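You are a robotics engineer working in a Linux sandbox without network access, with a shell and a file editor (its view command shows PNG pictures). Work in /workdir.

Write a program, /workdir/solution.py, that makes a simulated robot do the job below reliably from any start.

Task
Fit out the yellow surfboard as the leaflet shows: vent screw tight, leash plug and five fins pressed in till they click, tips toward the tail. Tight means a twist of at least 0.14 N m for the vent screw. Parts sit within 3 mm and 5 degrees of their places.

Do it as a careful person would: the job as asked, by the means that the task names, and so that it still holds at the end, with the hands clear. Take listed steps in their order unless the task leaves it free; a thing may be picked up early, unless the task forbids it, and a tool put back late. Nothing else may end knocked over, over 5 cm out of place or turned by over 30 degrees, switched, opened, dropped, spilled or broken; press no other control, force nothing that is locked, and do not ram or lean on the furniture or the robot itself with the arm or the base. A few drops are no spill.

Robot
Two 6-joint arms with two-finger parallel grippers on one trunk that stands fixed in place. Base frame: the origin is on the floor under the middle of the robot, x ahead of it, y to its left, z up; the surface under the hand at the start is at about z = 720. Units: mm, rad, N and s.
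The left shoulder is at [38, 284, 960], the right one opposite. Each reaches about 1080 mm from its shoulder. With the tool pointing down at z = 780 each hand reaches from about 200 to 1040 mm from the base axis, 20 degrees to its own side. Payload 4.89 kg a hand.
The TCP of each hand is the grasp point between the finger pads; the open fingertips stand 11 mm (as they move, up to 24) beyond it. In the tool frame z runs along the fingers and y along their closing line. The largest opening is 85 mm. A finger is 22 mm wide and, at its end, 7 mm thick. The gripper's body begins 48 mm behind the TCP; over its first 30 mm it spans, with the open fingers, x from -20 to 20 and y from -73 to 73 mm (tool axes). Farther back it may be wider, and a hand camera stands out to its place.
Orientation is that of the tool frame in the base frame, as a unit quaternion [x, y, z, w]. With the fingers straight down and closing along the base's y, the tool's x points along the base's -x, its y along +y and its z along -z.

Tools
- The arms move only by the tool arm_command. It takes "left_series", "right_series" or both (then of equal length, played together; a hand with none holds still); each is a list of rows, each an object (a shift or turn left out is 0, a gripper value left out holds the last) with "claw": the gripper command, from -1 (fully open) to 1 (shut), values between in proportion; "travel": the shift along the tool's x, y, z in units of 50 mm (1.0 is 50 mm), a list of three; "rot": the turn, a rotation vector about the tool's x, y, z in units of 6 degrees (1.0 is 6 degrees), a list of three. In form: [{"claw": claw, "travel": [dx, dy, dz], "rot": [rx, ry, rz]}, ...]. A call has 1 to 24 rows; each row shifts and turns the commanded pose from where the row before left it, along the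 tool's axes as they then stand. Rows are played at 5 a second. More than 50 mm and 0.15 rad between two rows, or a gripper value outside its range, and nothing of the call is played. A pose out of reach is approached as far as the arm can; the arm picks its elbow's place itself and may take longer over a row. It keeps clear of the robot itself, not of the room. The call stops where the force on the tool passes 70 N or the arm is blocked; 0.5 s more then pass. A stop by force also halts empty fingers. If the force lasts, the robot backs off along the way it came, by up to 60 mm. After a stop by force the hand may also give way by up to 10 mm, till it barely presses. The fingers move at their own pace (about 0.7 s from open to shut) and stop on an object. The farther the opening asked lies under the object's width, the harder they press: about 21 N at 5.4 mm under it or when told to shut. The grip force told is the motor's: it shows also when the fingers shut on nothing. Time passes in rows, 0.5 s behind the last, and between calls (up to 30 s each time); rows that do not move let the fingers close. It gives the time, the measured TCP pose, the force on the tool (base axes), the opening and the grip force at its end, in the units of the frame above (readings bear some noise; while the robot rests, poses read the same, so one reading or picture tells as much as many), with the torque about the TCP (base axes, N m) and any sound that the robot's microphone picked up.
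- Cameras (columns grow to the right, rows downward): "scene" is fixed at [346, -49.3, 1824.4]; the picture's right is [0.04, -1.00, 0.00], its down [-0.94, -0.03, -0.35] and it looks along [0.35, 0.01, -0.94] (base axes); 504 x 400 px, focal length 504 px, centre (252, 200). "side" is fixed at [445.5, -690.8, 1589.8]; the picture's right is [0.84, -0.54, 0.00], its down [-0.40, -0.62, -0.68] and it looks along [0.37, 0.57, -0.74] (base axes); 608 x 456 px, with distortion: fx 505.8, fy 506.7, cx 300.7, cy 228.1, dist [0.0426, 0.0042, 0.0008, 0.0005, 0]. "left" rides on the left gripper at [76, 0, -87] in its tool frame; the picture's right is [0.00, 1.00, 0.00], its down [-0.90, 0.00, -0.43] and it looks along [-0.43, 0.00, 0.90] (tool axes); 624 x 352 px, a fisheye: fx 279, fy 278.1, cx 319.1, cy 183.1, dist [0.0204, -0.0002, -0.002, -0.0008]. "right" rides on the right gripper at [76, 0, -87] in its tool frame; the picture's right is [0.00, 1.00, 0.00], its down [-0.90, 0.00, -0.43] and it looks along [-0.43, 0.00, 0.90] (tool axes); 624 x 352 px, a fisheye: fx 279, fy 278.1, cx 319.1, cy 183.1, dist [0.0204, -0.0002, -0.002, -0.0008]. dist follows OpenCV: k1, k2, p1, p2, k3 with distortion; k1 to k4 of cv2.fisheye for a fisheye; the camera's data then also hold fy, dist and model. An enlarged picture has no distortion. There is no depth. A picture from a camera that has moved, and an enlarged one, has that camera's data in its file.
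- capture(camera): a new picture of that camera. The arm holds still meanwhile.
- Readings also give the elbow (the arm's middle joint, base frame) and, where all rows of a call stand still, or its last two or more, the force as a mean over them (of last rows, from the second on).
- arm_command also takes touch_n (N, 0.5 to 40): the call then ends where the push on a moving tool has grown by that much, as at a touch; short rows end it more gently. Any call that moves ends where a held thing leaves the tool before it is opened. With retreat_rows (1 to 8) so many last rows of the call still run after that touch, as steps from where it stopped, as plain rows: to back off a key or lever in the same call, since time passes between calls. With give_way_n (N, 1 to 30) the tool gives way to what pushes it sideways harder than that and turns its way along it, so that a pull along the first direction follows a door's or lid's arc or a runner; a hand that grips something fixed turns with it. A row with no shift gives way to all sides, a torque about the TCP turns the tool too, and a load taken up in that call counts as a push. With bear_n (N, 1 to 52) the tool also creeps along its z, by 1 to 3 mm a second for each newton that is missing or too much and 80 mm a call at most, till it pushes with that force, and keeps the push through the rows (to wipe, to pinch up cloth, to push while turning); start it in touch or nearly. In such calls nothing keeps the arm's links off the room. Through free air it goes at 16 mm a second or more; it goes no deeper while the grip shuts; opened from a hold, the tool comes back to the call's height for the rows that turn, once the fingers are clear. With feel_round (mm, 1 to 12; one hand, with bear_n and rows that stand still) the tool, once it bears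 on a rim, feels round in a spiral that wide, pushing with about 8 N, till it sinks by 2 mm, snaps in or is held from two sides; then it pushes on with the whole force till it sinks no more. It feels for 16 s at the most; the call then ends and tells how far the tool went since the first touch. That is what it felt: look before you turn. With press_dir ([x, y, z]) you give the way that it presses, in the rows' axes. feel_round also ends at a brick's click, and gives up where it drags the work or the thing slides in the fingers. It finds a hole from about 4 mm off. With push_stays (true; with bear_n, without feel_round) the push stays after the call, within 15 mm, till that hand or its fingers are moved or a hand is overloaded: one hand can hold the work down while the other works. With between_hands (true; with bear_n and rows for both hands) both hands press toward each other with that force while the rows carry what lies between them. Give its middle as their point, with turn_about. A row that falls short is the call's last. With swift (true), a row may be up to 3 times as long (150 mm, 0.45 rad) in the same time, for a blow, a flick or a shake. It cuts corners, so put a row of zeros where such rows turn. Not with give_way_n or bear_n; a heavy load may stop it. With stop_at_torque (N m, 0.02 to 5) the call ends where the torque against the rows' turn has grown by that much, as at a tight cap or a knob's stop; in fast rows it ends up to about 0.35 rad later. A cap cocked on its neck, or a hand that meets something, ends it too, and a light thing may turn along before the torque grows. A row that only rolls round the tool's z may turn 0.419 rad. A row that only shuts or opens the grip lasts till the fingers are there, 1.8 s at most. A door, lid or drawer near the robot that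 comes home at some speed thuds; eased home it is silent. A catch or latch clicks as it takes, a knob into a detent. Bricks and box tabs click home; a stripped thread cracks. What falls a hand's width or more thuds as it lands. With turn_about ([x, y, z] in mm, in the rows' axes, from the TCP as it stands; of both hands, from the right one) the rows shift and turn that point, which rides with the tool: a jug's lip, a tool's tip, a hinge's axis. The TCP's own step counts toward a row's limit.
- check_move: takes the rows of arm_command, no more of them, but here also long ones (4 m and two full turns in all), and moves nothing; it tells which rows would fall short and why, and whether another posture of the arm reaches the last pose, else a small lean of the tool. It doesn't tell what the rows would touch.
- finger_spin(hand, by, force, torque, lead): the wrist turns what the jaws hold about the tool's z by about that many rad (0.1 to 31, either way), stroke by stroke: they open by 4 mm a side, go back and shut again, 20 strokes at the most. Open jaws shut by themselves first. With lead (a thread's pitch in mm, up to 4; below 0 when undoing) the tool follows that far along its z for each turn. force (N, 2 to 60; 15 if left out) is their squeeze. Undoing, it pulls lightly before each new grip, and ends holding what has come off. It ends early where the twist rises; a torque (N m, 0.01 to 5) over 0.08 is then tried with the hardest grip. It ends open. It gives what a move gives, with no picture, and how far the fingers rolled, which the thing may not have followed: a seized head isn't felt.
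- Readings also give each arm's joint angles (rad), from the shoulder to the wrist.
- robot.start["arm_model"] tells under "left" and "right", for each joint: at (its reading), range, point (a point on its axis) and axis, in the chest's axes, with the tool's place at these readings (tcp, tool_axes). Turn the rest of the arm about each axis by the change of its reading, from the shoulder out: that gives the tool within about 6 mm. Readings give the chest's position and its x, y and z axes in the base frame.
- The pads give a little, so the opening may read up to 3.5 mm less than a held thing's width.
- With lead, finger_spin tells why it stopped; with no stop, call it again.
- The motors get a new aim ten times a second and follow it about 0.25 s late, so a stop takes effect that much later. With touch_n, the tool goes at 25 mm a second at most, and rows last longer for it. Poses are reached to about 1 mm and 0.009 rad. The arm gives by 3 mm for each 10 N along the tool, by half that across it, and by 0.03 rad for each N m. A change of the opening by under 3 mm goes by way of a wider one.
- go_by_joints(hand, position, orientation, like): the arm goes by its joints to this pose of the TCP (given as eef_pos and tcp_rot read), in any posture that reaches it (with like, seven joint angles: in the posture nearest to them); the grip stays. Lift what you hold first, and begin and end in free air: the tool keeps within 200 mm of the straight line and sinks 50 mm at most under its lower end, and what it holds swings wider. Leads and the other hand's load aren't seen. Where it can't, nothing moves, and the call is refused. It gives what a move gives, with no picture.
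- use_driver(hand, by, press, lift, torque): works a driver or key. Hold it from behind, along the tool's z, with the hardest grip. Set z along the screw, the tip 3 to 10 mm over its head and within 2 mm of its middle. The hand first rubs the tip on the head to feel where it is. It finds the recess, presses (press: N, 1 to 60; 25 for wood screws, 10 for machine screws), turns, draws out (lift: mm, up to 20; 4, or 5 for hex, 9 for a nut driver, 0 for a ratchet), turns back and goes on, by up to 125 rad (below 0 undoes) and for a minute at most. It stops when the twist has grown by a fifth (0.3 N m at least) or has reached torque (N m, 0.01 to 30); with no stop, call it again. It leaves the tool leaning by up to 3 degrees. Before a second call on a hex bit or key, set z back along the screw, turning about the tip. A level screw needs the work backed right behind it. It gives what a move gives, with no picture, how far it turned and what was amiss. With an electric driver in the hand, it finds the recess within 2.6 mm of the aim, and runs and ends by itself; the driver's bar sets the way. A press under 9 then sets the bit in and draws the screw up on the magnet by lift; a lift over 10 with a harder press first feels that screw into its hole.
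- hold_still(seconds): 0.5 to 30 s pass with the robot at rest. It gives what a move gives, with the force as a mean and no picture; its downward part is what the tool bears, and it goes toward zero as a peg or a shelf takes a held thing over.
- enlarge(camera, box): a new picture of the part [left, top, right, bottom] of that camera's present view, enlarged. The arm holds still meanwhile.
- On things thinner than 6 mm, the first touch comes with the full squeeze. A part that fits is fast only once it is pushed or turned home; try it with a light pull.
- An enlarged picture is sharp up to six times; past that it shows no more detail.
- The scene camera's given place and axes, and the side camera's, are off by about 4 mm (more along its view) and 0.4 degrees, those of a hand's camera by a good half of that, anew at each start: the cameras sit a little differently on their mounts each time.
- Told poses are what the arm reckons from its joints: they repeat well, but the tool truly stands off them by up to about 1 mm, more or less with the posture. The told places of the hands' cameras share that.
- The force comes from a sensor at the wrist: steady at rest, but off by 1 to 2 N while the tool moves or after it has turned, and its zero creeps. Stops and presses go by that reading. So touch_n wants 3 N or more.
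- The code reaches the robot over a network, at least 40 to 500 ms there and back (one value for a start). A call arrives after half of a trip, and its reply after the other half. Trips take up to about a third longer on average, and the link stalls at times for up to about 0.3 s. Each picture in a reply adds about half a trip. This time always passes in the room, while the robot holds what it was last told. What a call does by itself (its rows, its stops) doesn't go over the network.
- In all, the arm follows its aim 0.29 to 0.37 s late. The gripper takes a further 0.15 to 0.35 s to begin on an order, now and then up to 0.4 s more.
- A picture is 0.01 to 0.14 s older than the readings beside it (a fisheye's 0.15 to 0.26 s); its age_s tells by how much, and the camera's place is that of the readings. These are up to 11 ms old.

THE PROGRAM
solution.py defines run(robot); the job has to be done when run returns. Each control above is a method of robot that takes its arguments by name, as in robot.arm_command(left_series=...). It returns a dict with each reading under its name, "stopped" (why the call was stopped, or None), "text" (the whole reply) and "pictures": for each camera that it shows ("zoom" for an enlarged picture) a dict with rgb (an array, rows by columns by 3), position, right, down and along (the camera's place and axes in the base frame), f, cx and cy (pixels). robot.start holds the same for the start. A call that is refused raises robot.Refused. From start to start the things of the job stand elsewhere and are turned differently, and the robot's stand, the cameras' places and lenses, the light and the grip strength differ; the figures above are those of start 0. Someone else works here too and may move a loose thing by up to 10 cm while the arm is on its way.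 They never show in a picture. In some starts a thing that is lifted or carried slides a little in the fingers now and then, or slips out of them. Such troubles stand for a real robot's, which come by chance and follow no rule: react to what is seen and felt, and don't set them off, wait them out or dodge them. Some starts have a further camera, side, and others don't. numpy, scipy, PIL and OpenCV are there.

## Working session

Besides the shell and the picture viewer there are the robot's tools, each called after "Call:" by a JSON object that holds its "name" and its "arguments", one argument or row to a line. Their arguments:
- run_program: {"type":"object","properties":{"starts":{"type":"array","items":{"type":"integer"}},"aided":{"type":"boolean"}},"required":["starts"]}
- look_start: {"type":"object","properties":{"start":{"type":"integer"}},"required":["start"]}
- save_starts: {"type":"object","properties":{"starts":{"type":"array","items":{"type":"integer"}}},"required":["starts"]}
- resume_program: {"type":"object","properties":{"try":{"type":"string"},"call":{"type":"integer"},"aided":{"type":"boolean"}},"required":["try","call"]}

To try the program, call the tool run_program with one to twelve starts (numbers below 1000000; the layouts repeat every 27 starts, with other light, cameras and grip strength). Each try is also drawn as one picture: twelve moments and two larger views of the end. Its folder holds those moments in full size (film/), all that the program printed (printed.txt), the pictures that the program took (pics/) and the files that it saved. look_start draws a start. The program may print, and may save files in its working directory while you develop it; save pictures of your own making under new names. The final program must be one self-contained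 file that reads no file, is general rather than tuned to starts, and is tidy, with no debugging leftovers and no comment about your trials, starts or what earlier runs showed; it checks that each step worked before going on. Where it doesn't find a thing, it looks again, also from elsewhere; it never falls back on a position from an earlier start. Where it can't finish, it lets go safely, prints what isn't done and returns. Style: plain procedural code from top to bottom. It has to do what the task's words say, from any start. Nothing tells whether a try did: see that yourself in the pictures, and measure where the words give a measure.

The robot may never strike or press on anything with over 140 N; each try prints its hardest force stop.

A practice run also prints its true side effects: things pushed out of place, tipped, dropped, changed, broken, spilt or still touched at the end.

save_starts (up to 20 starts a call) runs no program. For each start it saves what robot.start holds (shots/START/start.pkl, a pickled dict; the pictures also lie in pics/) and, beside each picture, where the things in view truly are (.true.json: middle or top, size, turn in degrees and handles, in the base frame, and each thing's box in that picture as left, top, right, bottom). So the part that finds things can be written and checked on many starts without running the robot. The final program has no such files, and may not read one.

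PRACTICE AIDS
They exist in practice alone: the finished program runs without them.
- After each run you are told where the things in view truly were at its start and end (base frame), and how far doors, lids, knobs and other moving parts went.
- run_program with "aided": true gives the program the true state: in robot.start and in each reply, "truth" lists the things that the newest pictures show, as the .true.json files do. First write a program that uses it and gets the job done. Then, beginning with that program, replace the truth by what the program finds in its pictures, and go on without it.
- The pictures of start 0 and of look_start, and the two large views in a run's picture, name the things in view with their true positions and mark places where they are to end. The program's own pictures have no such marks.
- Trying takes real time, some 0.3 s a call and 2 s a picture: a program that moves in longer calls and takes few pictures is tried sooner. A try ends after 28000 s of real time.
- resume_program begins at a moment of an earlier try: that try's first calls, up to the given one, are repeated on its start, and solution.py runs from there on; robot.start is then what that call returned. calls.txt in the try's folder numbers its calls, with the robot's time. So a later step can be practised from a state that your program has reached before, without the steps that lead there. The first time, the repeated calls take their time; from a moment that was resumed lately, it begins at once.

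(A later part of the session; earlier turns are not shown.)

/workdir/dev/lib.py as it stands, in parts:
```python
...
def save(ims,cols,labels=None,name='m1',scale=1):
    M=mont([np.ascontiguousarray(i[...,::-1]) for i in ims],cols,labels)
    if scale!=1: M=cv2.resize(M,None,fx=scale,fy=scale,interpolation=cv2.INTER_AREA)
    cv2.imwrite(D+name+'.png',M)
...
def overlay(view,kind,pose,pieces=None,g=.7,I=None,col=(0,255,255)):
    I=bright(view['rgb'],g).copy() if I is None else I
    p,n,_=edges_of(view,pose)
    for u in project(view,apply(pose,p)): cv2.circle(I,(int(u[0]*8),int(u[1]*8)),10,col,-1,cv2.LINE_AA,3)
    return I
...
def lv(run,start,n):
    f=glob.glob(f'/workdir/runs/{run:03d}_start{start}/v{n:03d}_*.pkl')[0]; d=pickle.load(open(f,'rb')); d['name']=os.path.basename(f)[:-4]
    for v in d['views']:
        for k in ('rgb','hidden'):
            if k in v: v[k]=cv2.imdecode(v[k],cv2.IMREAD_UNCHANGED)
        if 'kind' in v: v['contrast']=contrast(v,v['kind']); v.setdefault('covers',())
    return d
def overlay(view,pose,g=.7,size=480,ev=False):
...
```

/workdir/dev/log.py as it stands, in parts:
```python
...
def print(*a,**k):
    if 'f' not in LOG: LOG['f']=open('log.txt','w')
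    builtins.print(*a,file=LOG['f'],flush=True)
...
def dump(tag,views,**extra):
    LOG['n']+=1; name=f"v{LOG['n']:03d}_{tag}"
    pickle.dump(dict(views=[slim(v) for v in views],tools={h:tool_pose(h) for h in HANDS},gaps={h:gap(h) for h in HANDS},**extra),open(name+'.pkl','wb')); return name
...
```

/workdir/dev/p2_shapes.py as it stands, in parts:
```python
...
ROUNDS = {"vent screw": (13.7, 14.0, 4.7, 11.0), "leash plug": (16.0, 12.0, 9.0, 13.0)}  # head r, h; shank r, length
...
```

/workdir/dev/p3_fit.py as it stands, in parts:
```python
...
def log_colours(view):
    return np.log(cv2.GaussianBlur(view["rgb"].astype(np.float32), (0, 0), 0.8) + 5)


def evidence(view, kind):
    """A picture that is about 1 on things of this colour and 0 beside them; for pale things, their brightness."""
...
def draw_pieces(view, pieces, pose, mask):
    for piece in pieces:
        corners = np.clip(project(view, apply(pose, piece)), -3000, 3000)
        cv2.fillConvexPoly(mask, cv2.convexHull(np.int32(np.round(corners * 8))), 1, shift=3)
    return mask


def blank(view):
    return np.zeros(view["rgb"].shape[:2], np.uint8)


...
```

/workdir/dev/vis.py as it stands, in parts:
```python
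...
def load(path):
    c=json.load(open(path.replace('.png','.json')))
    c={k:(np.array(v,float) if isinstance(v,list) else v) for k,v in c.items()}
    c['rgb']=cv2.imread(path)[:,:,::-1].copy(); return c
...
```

```bash
cd /workdir/dev; cat lib.py; cat log.py; cat t23.py; cat t32.py; cat p2_shapes.py
```

```text
import os,sys,glob,pickle
D='/workdir/dev/'
sys.path.insert(0,D)
for _f in sorted(glob.glob(D+'p[0-9]_*.py'))+[D+'dbg.py']:
    exec(compile(open(_f).read(),_f,'exec'))
from mont import mont
np.set_printoptions(suppress=True,precision=2,linewidth=200)
def ld(run,n): return pickle.load(open(glob.glob(f'/workdir/runs/{run:03d}_*/{n}.pkl')[0],'rb'))
def tp(d,h): return make_pose(d['reading'][h+'_eef_pos'],Rotation.from_quat(d['reading'][h+'_tcp_rot']).as_matrix())
def save(ims,cols,labels=None,name='m1',scale=1):
    M=mont([np.ascontiguousarray(i[...,::-1]) for i in ims],cols,labels)
    if scale!=1: M=cv2.resize(M,None,fx=scale,fy=scale,interpolation=cv2.INTER_AREA)
    cv2.imwrite(D+name+'.png',M)
def bright(I,g=.6): return (255*(I/255.)**g).astype(np.uint8)
def rect(view,T,xs,ys):
    A,B=np.meshgrid(xs,ys); u=project(view,apply(T,np.stack([A,B,0*A],-1))).astype(np.float32)
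    return cv2.remap(view['rgb'],u[...,0],u[...,1],cv2.INTER_LINEAR)
def grid(I,xs,ys,step=10):
    I=I.copy(); O=I.copy()
    for v in range(int(np.ceil(xs.min()/step))*step,int(xs.max())+1,step):
        i=int(np.argmin(abs(xs-v))); O[:,i]=(0,255,255) if v%(5*step) else (255,0,255)
    for v in range(int(np.ceil(ys.min()/step))*step,int(ys.max())+1,step):
        i=int(np.argmin(abs(ys-v))); O[i]=(0,255,255) if v%(5*step) else (255,0,255)
    return (I*.6+O*.4).astype(np.uint8)
def overlay(view,kind,pose,pieces=None,g=.7,I=None,col=(0,255,255)):
    I=bright(view['rgb'],g).copy() if I is None else I
    p,n,_=edges_of(view,pose)
    for u in project(view,apply(pose,p)): cv2.circle(I,(int(u[0]*8),int(u[1]*8)),10,col,-1,cv2.LINE_AA,3)
    return I
def pic(run,name,cam='x'):
    import vis
    world.setdefault('mount',{}); return as_view(vis.load(glob.glob(f'/workdir/runs/{run:03d}_*/pics/{name}.png')[0]),cam)
def pr(T): return f"{T[:3,3].round(1)} x{T[:3,0].round(2)} z{T[:3,2].round(3)}"
class Fake:
    def __init__(s,n): s.start=pickle.load(open(f'/workdir/shots/{n}/start.pkl','rb'))
yaw=lambda T:round(np.degrees(np.arctan2(T[1,0],T[0,0])))
def lv(run,start,n):
    f=glob.glob(f'/workdir/runs/{run:03d}_start{start}/v{n:03d}_*.pkl')[0]; d=pickle.load(open(f,'rb')); d['name']=os.path.basename(f)[:-4]
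    for v in d['views']:
        for k in ('rgb','hidden'):
            if k in v: v[k]=cv2.imdecode(v[k],cv2.IMREAD_UNCHANGED)
        if 'kind' in v: v['contrast']=contrast(v,v['kind']); v.setdefault('covers',())
    return d
def overlay(view,pose,g=.7,size=480,ev=False):
    I=bright(view['rgb'],g).copy()
    if ev:
        E=evidence(view,view['kind'])
        I=np.repeat(np.uint8(np.clip(E,0,1)*255)[...,None],3,2)
    I[view['hidden']>0]=I[view['hidden']>0]*.7+np.array([0,0,60])
    if pose is not None:
        tol=max(0.6,1.2*pixel_size(view,pose[:3,3])); m=match_edges(view,pose,1.5*tol)
        ok=np.zeros(len(m[0]),bool)
        if len(ok): ok[np.flatnonzero(m[3])[np.abs(misfit(view,pose,m))<tol]]=True
        for u,o in zip(project(view,apply(pose,m[0])),ok): cv2.circle(I,(int(u[0]*8),int(u[1]*8)),14,(0,255,255) if o else (255,0,255),-1,cv2.LINE_AA,3)
    k=size/max(I.shape[:2]); I=cv2.resize(I,None,fx=k,fy=k,interpolation=cv2.INTER_AREA)
    O=np.zeros((size,size,3),np.uint8); O[:I.shape[0],:I.shape[1]]=I[:size,:size]; return O
def showfits(items,cols=4,size=480,ev=False,name='m1'):
    ims=[];L=[]
    for it in items:
        d=lv(*it)
        for v in d['views']:
            ims.append(overlay(v,d['result'][1],size=size)); L.append(f"{it[1]} {d['name']} {v['camera']}")
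            if ev: ims.append(overlay(v,None,size=size,ev=True)); L.append('')
    save(ims,cols,L,name)


import pickle, time, os, glob, traceback
LOG={'n':0,'calls':0,'t0':time.time()}
def r1(v,k=1): return np.round(np.asarray(v,float),k).tolist()
def pp(T): return 'None' if T is None else f"{r1(T[:3,3])} yaw{np.degrees(np.arctan2(T[1,0],T[0,0])):.0f} tilt{angle_between(T[:3,2],Z):.1f}"
import builtins
def print(*a,**k):
    if 'f' not in LOG: LOG['f']=open('log.txt','w')
    builtins.print(*a,file=LOG['f'],flush=True)
def say(*a): print(f"[{reading.get('time',0):.0f}s #{LOG['calls']}]",*a)
def truth_of(kind,near=None):
    T=[t for t in reading.get('truth',[]) if t['name']==kind]
    if near is not None and T: T=[min(T,key=lambda t:np.linalg.norm(np.array(t['centre'])-near))]
    return ' TRUE '+str([(t['centre'],t['yaw'],t.get('tilt')) for t in T]) if T else ''
def slim(v):
    v={k:x for k,x in v.items() if k!='contrast'}
    for k in ('rgb','hidden'):
        if k in v: v[k]=cv2.imencode('.png',v[k])[1]
    return v
def dump(tag,views,**extra):
    LOG['n']+=1; name=f"v{LOG['n']:03d}_{tag}"
    pickle.dump(dict(views=[slim(v) for v in views],tools={h:tool_pose(h) for h in HANDS},gaps={h:gap(h) for h in HANDS},**extra),open(name+'.pkl','wb')); return name
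def extra_text(): return [l[:170] for l in reading['text'].split('\n') if l and not l.startswith(('left_','right_','chest','time','left joints','right joints'))]
def wrap(name,before=None,after=None):
    f=globals()[name]
    def g(*a,**k):
        t=time.process_time(); s=before(*a,**k) if before else None
        r=f(*a,**k)
        if after: after(r,s,time.process_time()-t,*a,**k)
        return r
    globals()[name]=g
def caller(): return [f.name for f in traceback.extract_stack() if f.name not in ('g','caller','<lambda>') and not f.name.startswith('a_')][-1]
def a_fit(r,s,dt,views,guesses,*a,**k):
    n=dump(caller(),views,guesses=guesses,result=r,args=a,kw=k)
    say('  fit',n,f'share {r[0]:.2f}',pp(r[1]),'vs guess',r1(difference(guesses[0],r[1])[0]) if r[1] is not None else '',r1(np.degrees(difference(guesses[0],r[1])[1])) if r[1] is not None else '',f'{dt:.1f}s',truth_of(views[0]['kind'],r[1][:3,3]) if r[1] is not None else '')
wrap('best_fit',after=a_fit)
def a_cal(r,s,dt,views,*a,**k):
    if len(views)>1: say('  board',pp(r[0]),'mount',r1(r[1]*[1,1,1,57,57,57],2),f'share {r[2]:.2f}',len(views))
    else: LOG.setdefault('reg',[]).append((views[0]['camera'][0],r1((r[1]-a[1])[3:5]*np.linalg.norm(views[0]['pose'][:3,3]-LOG.get('at',a[0][:3,3]))),round(float(r[2]),2)))
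wrap('fit_board',after=a_cal)
def b_both(robot,hand,part,pose,socket=None): LOG['reg']=[]; LOG['at']=pose[:3,3]
wrap('both_views',b_both,lambda r,s,dt,*a,**k: LOG['reg'] and say('  reg',LOG['reg']))
wrap('survey',after=lambda r,s,dt,*a:say('survey',[pp(world[n]) for n in ('board','holder','leaflet')],f'{dt:.1f}s'))
wrap('choose_drag',after=lambda r,s,dt,part:say('drag',part['kind'],r[0],pp(r[1]),r1(r[2],0),f'{dt:.1f}s'))
wrap('choose_grip',after=lambda r,s,dt,part,step:r and say('grip',part['kind'],r[0],r[1]['style'],f"w{r[1]['width']:.0f} cost {r[1]['cost']:.1f} tilt {angle_between((part['pose']@r[1]['pose'])[:3,2],-Z):.0f} at",r1(apply(r[1]['pose'],12*Z)),f'{dt:.1f}s'))
def a_route(r,s,dt,hand,goal,*a):
    if r is None or dt>2: say('  route',hand,pp(goal),None if r is None else len(r),f'{dt:.1f}s')
wrap('route',after=a_route)
def a_support(r,s,dt,views,pose):
    if caller()=='confirm':
        part=LOG['part']; say('  confirm',dump('confirm',views,guesses=[part['pose']],result=(r,pose)),f'share {r:.2f}',r1(difference(part['pose'],pose)[0]),truth_of(part['kind'],pose[:3,3]))
wrap('support',after=a_support)
def state(hand):
    part=LOG.get('part'); s=''
    if part and part.get('grip') and LOG.get('socket') is not None: s='off '+str(r1((tool_pose(hand)@inverse(part['grip']['pose']))[:3,3]-LOG['socket'][:3,3]))
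    return f"{s} F{r1(force(hand),0)} gap {gap(hand)} {reading[hand+'_grasp_force']}N clicks {reading['clicks']}"
def a_follow(r,s,dt,robot,paths,widths=None,**o):
    h=list(paths)[0]; T=[t for t in extra_text() if 'changed by as much' not in t]
    if o or r or T: say('  ',caller(),h,o.get('touch_n','FEEL' if o else ''),'STOP' if r else '',state(h),T or '')
wrap('follow',after=a_follow)
wrap('take_over',after=lambda r,s,dt,hand,part,grip:say('  holds',hand,state(hand)))
def a_line(r,s,dt,robot,hand,part,step): LOG['socket']=r; say('  lined up',hand,state(hand))
wrap('line_up',after=a_line)
wrap('bar_angle',after=lambda r,s,dt,*a:say(f'  bar {r:.1f}'))
wrap('watch',after=lambda r,s,dt,robot,hand,part,points,e:say('  watch from',r1(present_view(OTHER[hand])['pose'][:3,3]-points.mean(0),0),f'{dt:.1f}s'))
wrap('relay',after=lambda r,s,dt,*a:say('  relay',r and [(h[0],g['style'],r1(apply(g['pose'],12*Z)[::2],0)) for h,g in r],f'{dt:.1f}s'))
wrap('candidates',after=lambda r,s,dt,view,part:say('  candidates',view['camera'],part['kind'],[r1(p,0) for p in r[:4]],truth_of(part['kind'])))
for _n in ('insert','set_down','hand_over'): wrap(_n,before=lambda robot,hand,part,*a,_n=_n:say(_n,hand,part['kind']))
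def b_adv(robot,part,step):
    LOG['part']=part; LOG['socket']=None
    pickle.dump(dict(world=dict(world,lens={c:{k:x for k,x in v.items() if k!='evidence'} for c,v in world['lens'].items()}),commanded=dict(commanded),clicks=reading['clicks']),open(f"ck{LOG['calls']:03d}.ck",'wb'))
    say('-- step',step,part['kind'],f"real {time.time()-LOG['t0']:.0f}s")
wrap('advance',before=b_adv,after=lambda r,s,dt,robot,part,step:part['fitted'] and say('== FITTED',step))
class Proxy:
    def __init__(s,robot): s.r=robot; s.start=robot.start; s.Refused=robot.Refused
    def __getattr__(s,n):
        def f(**k):
            LOG['calls']+=1; r=getattr(s.r,n)(**k)
            if n=='finger_spin': note(dict(r,text='')); say('  spin',state(k['hand']),[l[:200] for l in r['text'].split('\n') if l and not l.startswith(('left_','right_','chest','time','left joints','right joints'))])
            return r
        return f
_run=run; RESUME=None
def run(robot):
    robot=Proxy(robot)
    if RESUME:
        d=pickle.load(open(glob.glob(f'/workdir/runs/{RESUME[0]:03d}_*/ck{RESUME[1]:03d}.ck')[0],'rb')); LOG['calls']=RESUME[1]
        def _begin(robot): note(robot.start); world.update(d['world']); commanded.update(d['commanded']); reading['clicks']=d['clicks']
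        globals().update(begin=_begin,prepare=lambda robot:True)
    try: _run(robot)
    finally: say('END real',round(time.time()-LOG['t0']))
_run2=run
def run(robot):
    try: _run2(robot)
    finally: builtins.print('RESULT',[int(p['fitted']) for p in world['parts']],'real',round(time.time()-LOG['t0']))
exec(open('/workdir/dev/mock.py').read().rsplit("if __name__",1)[0].replace("def candidates(","def _c(").replace("def measure(","def _m(").replace("def best_fit(","def _b(").replace("def aimed(","def _a("))
import re,vis
def gave(run,st,step):
    L=open(f'/workdir/runs/{run:03d}_start{st}/log.txt').read().split('\n')
    cks=[int(m[1]) for m in (re.match(r'\[\d+s #(\d+)\] -- step (\d)',l) for l in L) if m and int(m[2])==step]
    return cks,L
def pics(run,st,a,b):
    return [f for f in sorted(glob.glob(f'/workdir/runs/{run:03d}_start{st}/pics/*.png'),key=lambda f:int(os.path.basename(f).split('_')[0])) if a<=int(os.path.basename(f).split('_')[0])<=b and 'zoom' not in f]
if __name__=='__main__':
    ims=[];Ls=[]
    for st,step,P in ((87,1,[778,56,733]),(88,0,[732,29,731]),(96,1,[668,59,733])):
        cks,L=gave(24,st,step); load_ck(24,st,cks[-2]); F=pics(24,st,cks[-2],cks[-1]); print(st,cks,len(F))
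        for f in F[:7]:
            v=as_view(vis.load(f),f.split('_')[-1][:-4]); u=project(v,np.array(P,float)); r=70/pixel_size(v,np.array(P,float))
            A=np.array([[110/r,0,110-u[0]*110/r],[0,110/r,110-u[1]*110/r]]); ims.append(bright(cv2.warpAffine(v['rgb'],A,(220,220),flags=cv2.INTER_CUBIC),.7)); Ls.append(f'{st} {v["camera"]}')
        while len(ims)%7: ims.append(0*ims[0]); Ls.append('')
    save(ims,7,Ls)
exec(open('/workdir/dev/lib.py').read())
showfits([(25,118,12),(25,118,17),(25,118,25),(25,111,11),(25,111,30),(25,111,44)],cols=4,size=340)
import vis
ims=[];L=[]
for st in (111,118):
    F=sorted(glob.glob(f'/workdir/runs/025_start{st}/pics/*_scene.png'))[1]; I=cv2.imread(F)[...,::-1]; ims.append(cv2.resize(I[60:330,130:490],None,fx=1.9,fy=1.9,interpolation=cv2.INTER_CUBIC)); L.append(F[-26:])
save(ims,2,L,'m2')

# ---------------------------------------------------------------- shapes of the things
# Board frame: origin in the leash socket on the deck, x toward the tail, z up.
# Part frames: origin on the face that seats on the deck, z up; x toward a fin's tip or along the plug's bar.

TABLE_Z, HOLDER_TOP, DECK_Z = 720.0, 742.0, 782.0
TAB_DEPTH = 14.0
FINS = {"small fin": (52.0, 60.0), "medium fin": (72.0, 85.0), "large fin": (90.0, 102.0)}  # tab length, height
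ROUNDS = {"vent screw": (13.7, 14.0, 4.7, 11.0), "leash plug": (16.0, 12.0, 9.0, 13.0)}  # head r, h; shank r, length
RIMS = {"vent screw": ((13.4, 13.4), (3.9, -11)), "leash plug": ((11, 12), (7.4, -13))}  # r, z of the rims on both ends
STEPS = [("vent screw", -238, 0), ("leash plug", 0, 0), ("small fin", -83, 0), ("medium fin", -113, 98),
         ("medium fin", -113, -98), ("large fin", -238, 145), ("large fin", -238, -145)]
HOLDER_SLOTS = [("small fin", -100), ("medium fin", -50), ("medium fin", 0), ("large fin", 50), ("large fin", 100)]
HOLDER_SIZE, HOLDER_SLOT_X = (190.0, 250.0), -25.0
BOARD_RAIL = [(31, 102), (10, 122), (-30, 137), (-110, 158), (-200, 176), (-300, 193), (-540, 212), (-1200, 212)]
BOARD_OUTLINE = np.array([[x, y, 0] for x, y in BOARD_RAIL] + [[x, -y, 0] for x, y in BOARD_RAIL[::-1]], float)
# Height, leading edge and trailing edge of a blade, as shares of its height and of its root's length.
BLADE = np.array([[0, -0.003, 1.005], [0.1, 0.007, 0.931], [0.2, 0.033, 0.874], [0.3, 0.076, 0.837],
                  [0.4, 0.135, 0.828], [0.5, 0.208, 0.837], [0.6, 0.302, 0.87], [0.7, 0.418, 0.923],
                  [0.8, 0.56, 0.99], [0.88, 0.70, 1.05], [0.94, 0.84, 1.088], [1, 1.08, 1.108]])


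def ring(radius, z, count=32):
    angles = np.linspace(0, 2 * np.pi, count, endpoint=False)
    return np.stack([radius * np.cos(angles), radius * np.sin(angles), np.full(count, float(z))], 1)


def plate(length, width, z):
    return np.array([[x * length / 2, y * width / 2, z] for x, y in ((1, 1), (-1, 1), (-1, -1), (1, -1))], float)


def sheet(ups, acrosses):
    """Points on the leaning leaflet, so far up from and so far along its lower edge."""
    return np.array([[0.454 * up, across, 0.891 * up] for up in ups for across in acrosses])


def blade_edges(kind, z):
    """x of the leading and of the trailing edge at this height over the root."""
    tab, height = FINS[kind]
    return [(np.interp(z / height, BLADE[:, 0], BLADE[:, k]) - 0.5) * (tab + 11) for k in (1, 2)]


def fin_area(kind, spacing):
    """Evenly spread points on a fin's middle plane, and its area."""
    tab, height = FINS[kind]
    xs, zs = np.meshgrid(np.arange(-tab, tab, spacing), np.arange(spacing / 2 - TAB_DEPTH, height, spacing))
    front, rear = blade_edges(kind, zs)
    inside = np.where(zs > 0, (xs > front) & (xs < rear), np.abs(xs) < tab / 2)
    return np.stack([xs, 0 * xs, zs], -1)[inside], inside.sum() * spacing ** 2


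def depth_of(kind):
    """How far a part reaches into its socket."""
    return TAB_DEPTH if kind in FINS else ROUNDS[kind][3]


def make_shape(kind):
    """A part as a list of convex pieces, each given by its corners."""
    if kind in FINS:
        tab, height = FINS[kind]
        sections = []
        for share in BLADE[:, 0]:
            front, rear = blade_edges(kind, share * height)
            sections.append(np.array([[front + along * (rear - front), side * wide * (3.5 - 1.5 * share), share * height]
                                      for along, wide in ((0, 0.1), (0.08, 0.7), (0.35, 1), (1, 0.1)) for side in (1, -1)]))
        foot = np.vstack([plate(tab, 7, 0), plate(tab, 7, 1.2 - TAB_DEPTH), plate(tab - 2.4, 4.6, -TAB_DEPTH)])
        return [foot] + [np.vstack(pair) for pair in zip(sections, sections[1:])]
    radius, height, shank, length = ROUNDS[kind]
    if kind == "vent screw":
        return [np.vstack([ring(radius - 0.8, 0), ring(radius, 1), ring(radius, height - 1), ring(radius - 0.8, height)]),
                np.vstack([ring(shank, 0), ring(shank, 2 - length), ring(3.9, -length)])]
    return [np.vstack([ring(radius, 0), ring(radius, height - 2), ring(radius - 0.6, height - 0.6), ring(radius - 2, height)]),
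            np.vstack([ring(shank, 0), ring(shank, 2 - length), ring(shank - 1.6, -length)])]


def make_flange(kind):
    if kind in FINS:
        return plate(FINS[kind][0] + 16.7, 23.9, 0)
    return ring(12.2 if kind == "vent screw" else 16.15, 0)


SHAPES = {kind: make_shape(kind) for kind in (*FINS, *ROUNDS)}
STRAP = [plate(50, 44, 2) + [-379, y, 0] for y in range(-200, 201, 40)]
FLANGES = [make_flange(kind) + [x, y, 0] for kind, x, y in STEPS]


def seat(step, hand=None):
    """Where the part of a step belongs, as that hand reckons it."""
    _, x, y = STEPS[step]
    return world["board_by"].get(hand, world["board"]) @ make_pose([x, y, 0])


# ---------------------------------------------------------------- shape of the robot, as balls (x, y, z, radius)

def fingertip(width):
    """How far the fingertips stand beyond the TCP at this opening."""
    return np.sqrt(57 ** 2 - (width / 2 - 6.2) ** 2) - 33


def bar(start, end, radius, spacing=1.3):
    count = int(np.ceil(np.linalg.norm(np.subtract(end, start)) / (spacing * radius))) + 1
    return np.column_stack([np.linspace(start, end, count), np.full(count, float(radius))])


@lru_cache(maxsize=None)
def hand_balls(width):
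    """The hand in its tool frame; the fourth number of a ball is its radius."""
    half, tip = width / 2, fingertip(width)
    knuckle = np.interp(width, [0, 20, 45, 85], [-68, -72, -79, -92])
    bars = [bar([0, 0, -112], [0, 0, -150], 41), bar([0, -20, -84], [0, 20, -84], 24), bar([0, -12, -63], [0, 12, -63], 17),
            bar([-40, 0, -95], [-40, 0, -110], 21), bar([40, 0, -120], [70, 0, -105], 10), bar([85, 0, -100], [85, 0, -100], 23)]
    for side in (1, -1):
        for x in (-7.5, 0, 7.5):
            bars.append(bar([x, side * (half + 3.5), tip - 3.5], [x, side * (half + 3.5), tip - 36], 3.5, 1.6))
        for x in (-3, 3):
            bars.append(bar([x, side * (half + 8.5), tip - 11], [x, side * (half + 8.5), tip - 38], 5))
        for x in (-7, 7):
            bars.append(bar([x, side * (half + 9), tip - 45], [x, side * (half + 23), tip - 48], 8.5))
            bars.append(bar([x * 1.6, side * (half + 8), tip - 52], [x * 1.6, side * 15, -72], 8))
        bars.append(bar([0, side * (half + 25), tip - 50], [0, side * 63, knuckle], 10))
    return np.vstack(bars)


def placed(pose, balls):
    return np.column_stack([apply(pose, balls[:, :3]), balls[:, 3]])


def arm_balls(corners):
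    """Upper arm, forearm and wrist between the arm's corner points."""
    _, shoulder_end, elbow, wrist_start, wrist_bend, centre, flange = corners
    aside, ahead, along = unit(wrist_bend - wrist_start), unit(centre - wrist_bend), unit(flange - centre)
    return np.vstack([bar(corners[0], shoulder_end, 65), bar(shoulder_end, elbow, 70), bar(elbow, wrist_start, 50, 1),
                      bar(wrist_start - 20 * aside, wrist_bend, 50), bar(wrist_bend - 20 * ahead, centre, 50),
                      bar(centre - 20 * along, flange - 25 * along, 50)])


def hand_now(hand):
    return placed(tool_pose(hand), hand_balls(round(gap(hand))))
```

```bash
cd /workdir/runs; grep -n "candidates\|plug\|fit v" 025_start118/log.txt | sed -n 1,60p | cut -c1-210
```

```text
4:[56s #25]   fit v001_examine_holder share 0.67 [757.0, -192.7, 742.1] yaw-106 tilt0.1 vs guess [2.0, 2.3, 0.1] [-0.1, -0.1, 1.9] 0.7s 
5:[61s #27]   candidates scene leash plug [[690.0, -520.0, 732.0], [855.0, -495.0, 732.0], [670.0, -100.0, 754.0], [785.0, -245.0, 754.0]] 
6:[68s #31]   fit v002_measure share 0.62 [702.5, -531.2, 732.5] yaw-90 tilt62.6 vs guess [1.3, -0.2, -1.4] [2.4, -1.7, 12.7] 0.7s 
7:[68s #31]   fit v003_measure share 0.64 [701.0, -530.8, 733.3] yaw-102 tilt60.0 vs guess [-0.1, 0.2, -0.6] [0.0, -0.0, 3.1] 0.7s 
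8:[75s #33]   candidates scene vent screw [[615.0, -320.0, 732.0], [750.0, -200.0, 754.0]] 
9:[82s #37]   fit v004_measure share 0.92 [620.1, -315.9, 734.0] yaw-180 tilt179.5 vs guess [-0.9, -0.4, -0.0] [-0.3, -0.4, -0.0] 0.5s 
10:[82s #37]   fit v005_measure share 0.92 [620.1, -315.9, 734.0] yaw179 tilt179.9 vs guess [-0.9, -0.4, 0.0] [-0.0, -0.1, -0.9] 0.6s 
22:[118s #49]   fit v007_sight share 0.73 [695.6, 79.4, 969.3] yaw-24 tilt90.0 vs guess [-0.9, -1.4, -0.8] [0.1, -0.0, 1.2] 0.1s 
31:[152s #63]   fit v009_sight share 0.87 [729.1, 269.0, 816.8] yaw-90 tilt2.5 vs guess [-0.3, -0.8, 2.3] [0.1, 2.2, -0.0] 0.1s 
33:[154s #66]   fit v010_sight share 0.90 [729.1, 268.8, 805.4] yaw-90 tilt0.7 vs guess [-0.5, 0.0, 1.2] [0.1, 0.6, 0.0] 0.1s 
40:[327s #75]   fit v011_withdraw share 0.87 [728.9, 269.4, 783.1] yaw-90 tilt1.5 vs guess [-1.1, 0.5, 0.3] [-1.5, -0.0, 0.0] 0.1s 
43:[327s #75] -- step 1 leash plug real 580s
44:[338s #79]   fit v012_measure share 0.66 [700.6, -553.3, 736.4] yaw1 tilt89.6 vs guess [-0.5, -22.5, 3.1] [26.0, 21.6, 100.6] 0.6s 
45:[338s #79]   fit v013_measure share 0.66 [703.8, -557.3, 734.9] yaw-94 tilt90.0 vs guess [4.8, -3.0, -1.1] [-0.0, -0.0, -87.4] 0.5s 
46:[338s #79] grip leash plug right lean 45 -1 4 0 w32 cost 1.6 tilt 45 at [-5.1, 0.0, 11.1] 5.5s
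49:Setback: the fingers missed the leash plug.
50:[360s #87] -- step 1 leash plug real 630s
51:[366s #91]   fit v015_measure share 0.53 [684.7, -556.1, 734.4] yaw75 tilt58.8 vs guess [-17.7, 0.6, -0.3] [31.2, -2.9, -19.0] 0.7s 
52:[366s #91]   fit v016_measure share 0.56 [684.8, -556.0, 734.3] yaw73 tilt59.9 vs guess [-4.1, -2.3, -1.7] [-6.2, -42.5, 158.2] 0.6s 
53:[378s #94]   candidates scene leash plug [[690.0, -520.0, 732.0], [855.0, -490.0, 732.0], [505.0, -505.0, 732.0], [785.0, -245.0, 754.0]] 
54:[385s #98]   fit v017_measure share 0.66 [706.2, -512.7, 734.6] yaw-90 tilt60.9 vs guess [0.6, 0.3, 0.8] [0.4, -2.7, 10.5] 0.5s 
55:[385s #98]   fit v018_measure share 0.66 [705.3, -512.8, 734.8] yaw-100 tilt60.0 vs guess [-0.4, 0.2, 1.0] [0.0, -0.0, 4.6] 0.5s 
56:[385s #98] grip leash plug right axial w32 cost 0.1 tilt 60 at [0.0, 0.0, 14.4] 0.1s
58:Setback: the leash plug is not where it was seen.
59:[393s #101] -- step 1 leash plug real 678s
60:[400s #105]   fit v020_measure share 0.42 [686.2, -503.5, 736.1] yaw178 tilt88.5 vs guess [-19.1, 9.4, 1.3] [19.0, -24.7, -82.1] 0.5s 
61:[400s #105]   fit v021_measure share 0.43 [686.5, -503.3, 735.9] yaw-179 tilt90.0 vs guess [2.8, 23.7, 2.0] [-23.7, -23.1, 86.2] 0.4s 
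62:[407s #107]   candidates scene leash plug [[695.0, -520.0, 732.0], [860.0, -495.0, 732.0], [505.0, -505.0, 732.0], [785.0, -245.0, 754.0]] 
63:[414s #111]   fit v022_measure share 0.35 [714.4, -538.4, 734.0] yaw-62 tilt85.1 vs guess [23.2, -9.9, 0.1] [-12.5, 34.8, -165.8] 0.3s 
64:[414s #111]   fit v023_measure share 0.39 [714.6, -538.5, 733.7] yaw136 tilt90.0 vs guess [23.4, -10.0, -0.2] [-15.6, 41.1, -163.0] 0.4s 
65:[422s #115]   fit v024_measure share 0.57 [860.8, -488.9, 734.3] yaw75 tilt60.7 vs guess [-5.2, -0.3, 0.4] [-0.9, -2.2, -11.1] 0.3s 
66:[422s #115]   fit v025_measure share 0.60 [858.3, -489.4, 735.2] yaw105 tilt59.9 vs guess [-7.7, -0.8, 1.4] [0.1, 0.0, 15.1] 0.3s 
67:[422s #116]   candidates side leash plug [[965.0, -345.0, 732.0], [790.0, -240.0, 754.0], [455.0, 220.0, 732.0], [790.0, -560.0, 732.0]] 
68:[431s #120]   fit v026_measure share 0.44 [988.3, -334.8, 731.9] yaw165 tilt63.5 vs guess [15.9, -10.1, -4.1] [-0.7, 26.9, -31.9] 0.4s 
69:[431s #120]   fit v027_measure share 0.44 [983.4, -324.6, 733.2] yaw-7 tilt60.0 vs guess [11.0, 0.2, -2.8] [-41.7, -3.0, 153.4] 0.5s 
70:[440s #124]   fit v028_measure share 0.28 [775.1, -217.7, 758.7] yaw179 tilt100.5 vs guess [-9.3, 0.7, 2.8] [6.0, 40.2, 11.6] 0.4s 
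71:[440s #124]   fit v029_measure share 0.29 [793.7, -221.7, 756.1] yaw157 tilt60.0 vs guess [9.2, -3.3, 0.2] [0.0, -0.0, 172.0] 0.3s 
72:[449s #127]   candidates right leash plug [[690.0, -225.0, 754.0], [785.0, -245.0, 754.0], [595.0, -520.0, 732.0], [900.0, 15.0, 732.0]] 
73:[455s #131]   fit v030_measure share 0.26 [681.5, -240.7, 758.0] yaw-14 tilt58.3 vs guess [-0.0, 0.1, 2.2] [-6.7, -0.8, 10.9] 0.3s 
74:[455s #131]   fit v031_measure share 0.24 [682.5, -242.1, 756.3] yaw-5 tilt60.0 vs guess [1.0, -1.2, 0.4] [0.0, 0.0, 9.7] 0.3s 
75:[460s #133]   candidates right leash plug [[895.0, 15.0, 732.0], [790.0, -240.0, 754.0], [930.0, -520.0, 732.0], [1005.0, -495.0, 732.0]] 
76:[471s #137]   fit v032_measure share 0.91 [883.4, 14.7, 734.1] yaw0 tilt0.7 vs guess [0.4, 1.2, 1.1] [0.7, 0.1, 0.0] 0.4s 
77:[471s #137]   fit v033_measure share 0.90 [883.4, 14.6, 734.0] yaw-3 tilt0.1 vs guess [0.4, 1.1, 1.0] [0.1, 0.0, -2.5] 0.3s 
78:[471s #137] grip leash plug left axial w32 cost 0.1 tilt 0 at [0.0, 0.0, 14.4] 0.3s
83:[484s #144] -- step 1 leash plug real 815s
84:[484s #144] insert left leash plug
87:[493s #148]   fit v035_sight share 0.89 [729.4, 30.6, 815.5] yaw-30 tilt0.6 vs guess [-0.3, -0.8, -0.5] [-0.5, 0.5, -0.0] 0.1s 
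91:[502s #153]   fit v036_sight share 0.92 [728.1, 30.5, 805.9] yaw90 tilt0.5 vs guess [-1.4, -0.1, 0.0] [-0.0, 0.5, 0.0] 0.1s 
97:[514s #161]   fit v037_withdraw share 0.93 [729.5, 31.1, 782.0] yaw90 tilt0.3 vs guess [0.1, 0.2, -0.9] [-0.1, -0.3, 0.0] 0.1s 
98:[514s #161] -- step 1 leash plug real 867s
101:[526s #166]   fit v038_examine_holder share 0.68 [757.2, -192.2, 741.6] yaw-106 tilt0.3 vs guess [0.2, 0.5, -0.5] [-0.1, -0.1, -0.2] 0.6s 
111:[565s #179]   fit v040_sight share 0.23 [729.3, 113.6, 815.8] yaw-90 tilt2.9 vs guess [-0.2, -0.6, -0.8] [-2.7, -0.0, 0.4] 0.1s 
112:[565s #179]   fit v041_sight share 0.93 [729.2, 121.3, 803.4] yaw-91 tilt25.3 vs guess [-0.3, 7.1, -13.2] [25.5, -0.2, -0.6] 1.0s 
118:[587s #183]   fit v042_sight share 0.97 [699.0, 89.7, 881.6] yaw-90 tilt13.1 vs guess [0.5, 2.4, -0.6] [0.1, 0.0, 0.1] 0.1s 
127:[625s #198]   fit v044_sight share 0.95 [728.8, 117.2, 817.1] yaw-90 tilt0.5 vs guess [-0.0, 0.1, 0.5] [0.1, -0.3, 0.2] 0.2s 
129:[627s #201]   fit v045_sight share 0.95 [729.5, 117.2, 806.6] yaw-90 tilt0.5 vs guess [-0.2, 0.1, 0.1] [0.1, 0.1, 0.1] 0.1s 
133:[637s #208]   fit v046_withdraw share 0.93 [729.2, 117.1, 782.4] yaw-90 tilt0.5 vs guess [-0.1, 0.4, 0.0] [-0.3, -0.3, 0.0] 0.1s 
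146:[671s #220]   fit v048_sight share 0.92 [828.3, 140.1, 817.4] yaw-91 tilt0.0 vs guess [0.3, -3.6, 1.0] [-0.2, -0.2, -0.6] 0.1s 
148:[672s #223]   fit v049_sight share 0.95 [828.7, 143.7, 806.6] yaw-90 tilt0.1 vs guess [0.2, -0.2, -0.1] [0.0, 0.1, -0.1] 0.1s 
152:[683s #231]   fit v050_withdraw share 0.92 [827.4, 144.9, 782.3] yaw-90 tilt0.4 vs guess [-0.3, 1.2, -0.6] [-0.3, 0.3, 0.4] 0.2s 
```

```bash
cd /workdir/dev; cat p9_run.py; ls; ls /workdir/runs | tr '\n' ' '; df -h /workdir | tail -1
```

```text
# ---------------------------------------------------------------- the job

def advance(robot, part, step):
    """Does the next thing that brings the part nearer to being fitted."""
    hand = holding(part)
    if hand is None:
        (locate if part["slot"] is None else locate_in_holder)(robot, part)
        part["fitted"] = part["fast"] and in_socket(part, step, 2)
        if part["fitted"]:
            return
        choice = choose_grip(part, step)
        if choice is None:
            drag(robot, part)
        elif part["kind"] == "vent screw" and in_socket(part, step, 10):
            retighten(robot, part, step, *choice)
        else:
            pick(robot, part, step, *choice)
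    elif socket_for(hand, part, part["grip"], step)[0] < np.inf:
        insert(robot, hand, part, step)
    else:
        place = stage_for(hand, part, part["grip"])[1]
        if place is None:
            hand_over(robot, hand, part, step)
        else:
            set_down(robot, hand, part, place)


def attempt(robot, action, *arguments):
    """Gives whether the action went through; if not, says why."""
    try:
        action(robot, *arguments)
        return True
    except (Trouble, robot.Refused) as trouble:
        print(f"Setback: {trouble}.")
        commanded.update({hand: tool_pose(hand) for hand in HANDS})
        return False


def persist(robot, action, *arguments):
    return any(attempt(robot, action, *arguments) for _ in range(3))


def prepare(robot):
    """Finds the things and calibrates the cameras. Gives whether the work can begin."""
    if not persist(robot, survey) or not all(persist(robot, calibrate, hand) for hand in HANDS):
        return False
    attempt(robot, examine_holder)
    for part in world["parts"][::-1]:
        if part["kind"] in ROUNDS:
            attempt(robot, locate, part)
    for part in world["parts"][1:]:
        part["sure"] = False
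    return True


def fit(robot, part, step):
    """Works on one part until it is fitted or setbacks keep coming. Gives whether it is fitted."""
    in_a_row = 0
    for _ in range(30):
        in_a_row = 0 if attempt(robot, advance, part, step) else in_a_row + 1
        if part["fitted"] or in_a_row > 6:
            break
        if in_a_row == 4 and holding(part):
            attempt(robot, put_aside, holding(part))
    return part["fitted"]


def run(robot):
    begin(robot)
    if prepare(robot):
        for step, part in enumerate(world["parts"]):
            if not fit(robot, part, step):
                break
    for hand in HANDS:
        if world["holds"][hand]:
            persist(robot, put_aside, hand)
    for hand in HANDS:
        persist(robot, park, hand)
    left_over = [part["kind"] for part in world["parts"] if not part["fitted"]]
    print("Not done: " + ", ".join(left_over) + "." if left_over else "The board is fitted out.")
base.py
big.pkl
boards.pkl
dbg.py
drop.py
e1.py
e2.py
e3.py
e4.py
e5.py
e6.py
e7.py
e8.py
ed.py
fin0.pkl
fin1.pkl
kin.py
leaf.pkl
lib.py
log.py
m1.png
m2.png
m3.png
mk
mock.py
mont.py
p0_head.py
p1_io.py
p2_shapes.py
p3_fit.py
p4_move.py
p5_find.py
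p6_locate.py
p7_plan.py
p8_handle.py
p9_run.py
sumry.sh
t1.py
t10.py
t11.py
t12.py
t13.py
t14.py
t15.py
t16.py
t17.py
t18.py
t19.py
t2.py
t20.py
t21.py
t22.py
t23.py
t24.py
t25.py
t26.py
t27.py
t28.py
t29.py
t3.py
t30.py
t31.py
t32.py
t4.py
t5.py
t6.py
t7.py
t8.py
t9.py
tr.py
vis.py
x6.py
003_start20 004_start0 005_start0 006_start0 007_start27 008_start46 009_start46 010_start5 011_start5 012_start5 013_start18 014_start18 015_start18 016_start18 017_start18 018_start18 019_start2 019_start5 020_start0 020_start10 020_start12 020_start15 020_start18 020_start19 020_start20 020_start21 020_start25 020_start6 020_start7 020_start9 021_start0 021_start12 021_start15 021_start18 021_start20 021_start55 021_start56 021_start61 021_start63 021_start67 021_start73 021_start75 022_start103 022_start104 022_start105 022_start82 022_start84 022_start85 022_start89 022_start92 022_start94 022_start95 022_start97 022_start98 023_start104 023_start105 023_start82 023_start84 023_start85 023_start89 023_start92 023_start94 023_start95 023_start98 024_start101 024_start106 024_start81 024_start83 024_start86 024_start87 024_start88 024_start90 024_start91 024_start93 024_start96 024_start99 025_start108 025_start109 025_start110 025_start111 025_start112 025_start113 025_start114 025_start115 025_start116 025_start117 025_start118 025_start119 /dev/vda        252G   13G   69G  16% /
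```

```bash
cd /workdir/dev; cat > t33.py <<'EOF'
exec(open('/workdir/dev/lib.py').read())
import re
rows=[]
for f in sorted(glob.glob('/workdir/runs/02[1-5]_start*/log.txt')):
    run,st=map(int,re.search(r'(\d+)_start(\d+)',f).groups())
    L=open(f).read().split('\n'); prev=False
    for l in L:
        m=re.search(r'fit v(\d+)_measure share ([\d.]+)',l)
        if m and not prev:
            rows.append((run,st,int(m[1]))); prev=True
        else: prev=False
print(len(rows))
out=[]
for r in rows:
    d=lv(*r); V=d['views']; kind=V[0]['kind']
    if kind not in ROUNDS or d['result'][1] is None: continue
    sh,P=d['result']; ins=[]
    for v in V:
        m=cv2.erode(draw_pieces(v,v['pieces'],P,blank(v)),np.ones((3,3)))&(1-v['hidden'])
        o=cv2.dilate(m,np.ones((25,25)))&(1-cv2.dilate(m,np.ones((9,9))))&(1-v['hidden'])
        lg=log_colours(v)
        if m.sum()>10 and o.sum()>10: ins.append(np.r_[np.median(lg[m>0],0),np.median(lg[o>0],0),evidence(v,kind)[m>0].mean()])
    out.append((r,kind,sh,np.mean(ins,0) if ins else np.zeros(7),P))
pickle.dump(out,open('rounds.pkl','wb'))
for kind in ROUNDS:
    R=[o for o in out if o[1]==kind]; print(kind,len(R),np.histogram([o[2] for o in R],np.arange(0,1.01,.1))[0])
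EOF
time python3 t33.py
```

```text
812
vent screw 176 [ 4 10 35 40 32  5  0  0 14 36]
leash plug 279 [ 3 31 65 65 26 22  8  0  6 53]
real	1m58.812s
user	1m47.144s
sys	0m9.323s
```

```bash
cd /workdir/dev; cat > t34.py <<'EOF'
exec(open('/workdir/dev/lib.py').read())
out=pickle.load(open('rounds.pkl','rb'))
for kind in ROUNDS:
    R=[o for o in out if o[1]==kind]
    T=np.array([np.r_[o[2],o[3]] for o in R if o[2]>0.75]); F=np.array([np.r_[o[2],o[3]] for o in R if 0.45<o[2]<0.75])
    for n,A in (('true',T),('false',F)):
        f=np.c_[A[:,0],A[:,1]-A[:,2],A[:,3]-A[:,2],A[:,1:4].min(1)-A[:,4:7].min(1),A[:,2],A[:,7]]
        print(kind,n,len(A),'share r-g b-g step lg ev'); print(np.percentile(f,[0,10,50,90,100],axis=0))
R=sorted([o for o in out if 0.5<o[2]<0.86],key=lambda o:-o[2])[:40]
ims=[];L=[]
for o in R:
    d=lv(*o[0]); ims.append(overlay(d['views'][0],o[4],size=170)); L.append(f'{o[0][1]} {o[2]:.2f}')
save(ims,8,L)
EOF
time python3 t34.py
```

```text
vent screw true 50 share r-g b-g step lg ev
[[ 0.81  0.56 -1.46 -1.1   4.07  0.5 ]
 [ 0.88  0.61 -1.06 -0.94  4.21  0.77]
 [ 0.92  0.68 -0.87 -0.63  4.45  0.93]
 [ 0.95  0.74 -0.59 -0.31  4.66  0.98]
 [ 0.96  0.79 -0.44 -0.18  4.97  0.99]]
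vent screw false 17 share r-g b-g step lg ev
[[ 0.45  0.1  -0.87 -0.77  3.41  0.05]
 [ 0.46  0.29 -0.68 -0.7   3.51  0.09]
 [ 0.48  0.7  -0.55 -0.39  3.74  0.2 ]
 [ 0.53  0.9  -0.37 -0.07  4.35  0.39]
 [ 0.55  1.02 -0.18 -0.    4.83  0.49]]
leash plug true 59 share r-g b-g step lg ev
[[ 0.83 -0.01 -0.46  0.06  4.54  8.64]
 [ 0.9   0.03 -0.19  0.25  4.66  9.06]
 [ 0.96  0.06 -0.14  0.39  4.82  9.32]
 [ 0.97  0.12 -0.06  0.88  5.01  9.77]
 [ 0.97  0.18 -0.02  1.27  5.17 10.13]]
leash plug false 40 share r-g b-g step lg ev
[[ 0.46 -0.17 -0.55 -0.79  3.55  6.59]
 [ 0.47  0.07 -0.53 -0.38  3.95  6.8 ]
 [ 0.54  0.31 -0.44 -0.18  4.15  7.36]
 [ 0.62  0.41 -0.13  0.12  4.85  8.63]
 [ 0.66  0.99  0.27  0.58  5.03  9.24]]
real	0m3.981s
user	0m3.603s
sys	0m0.452s
```

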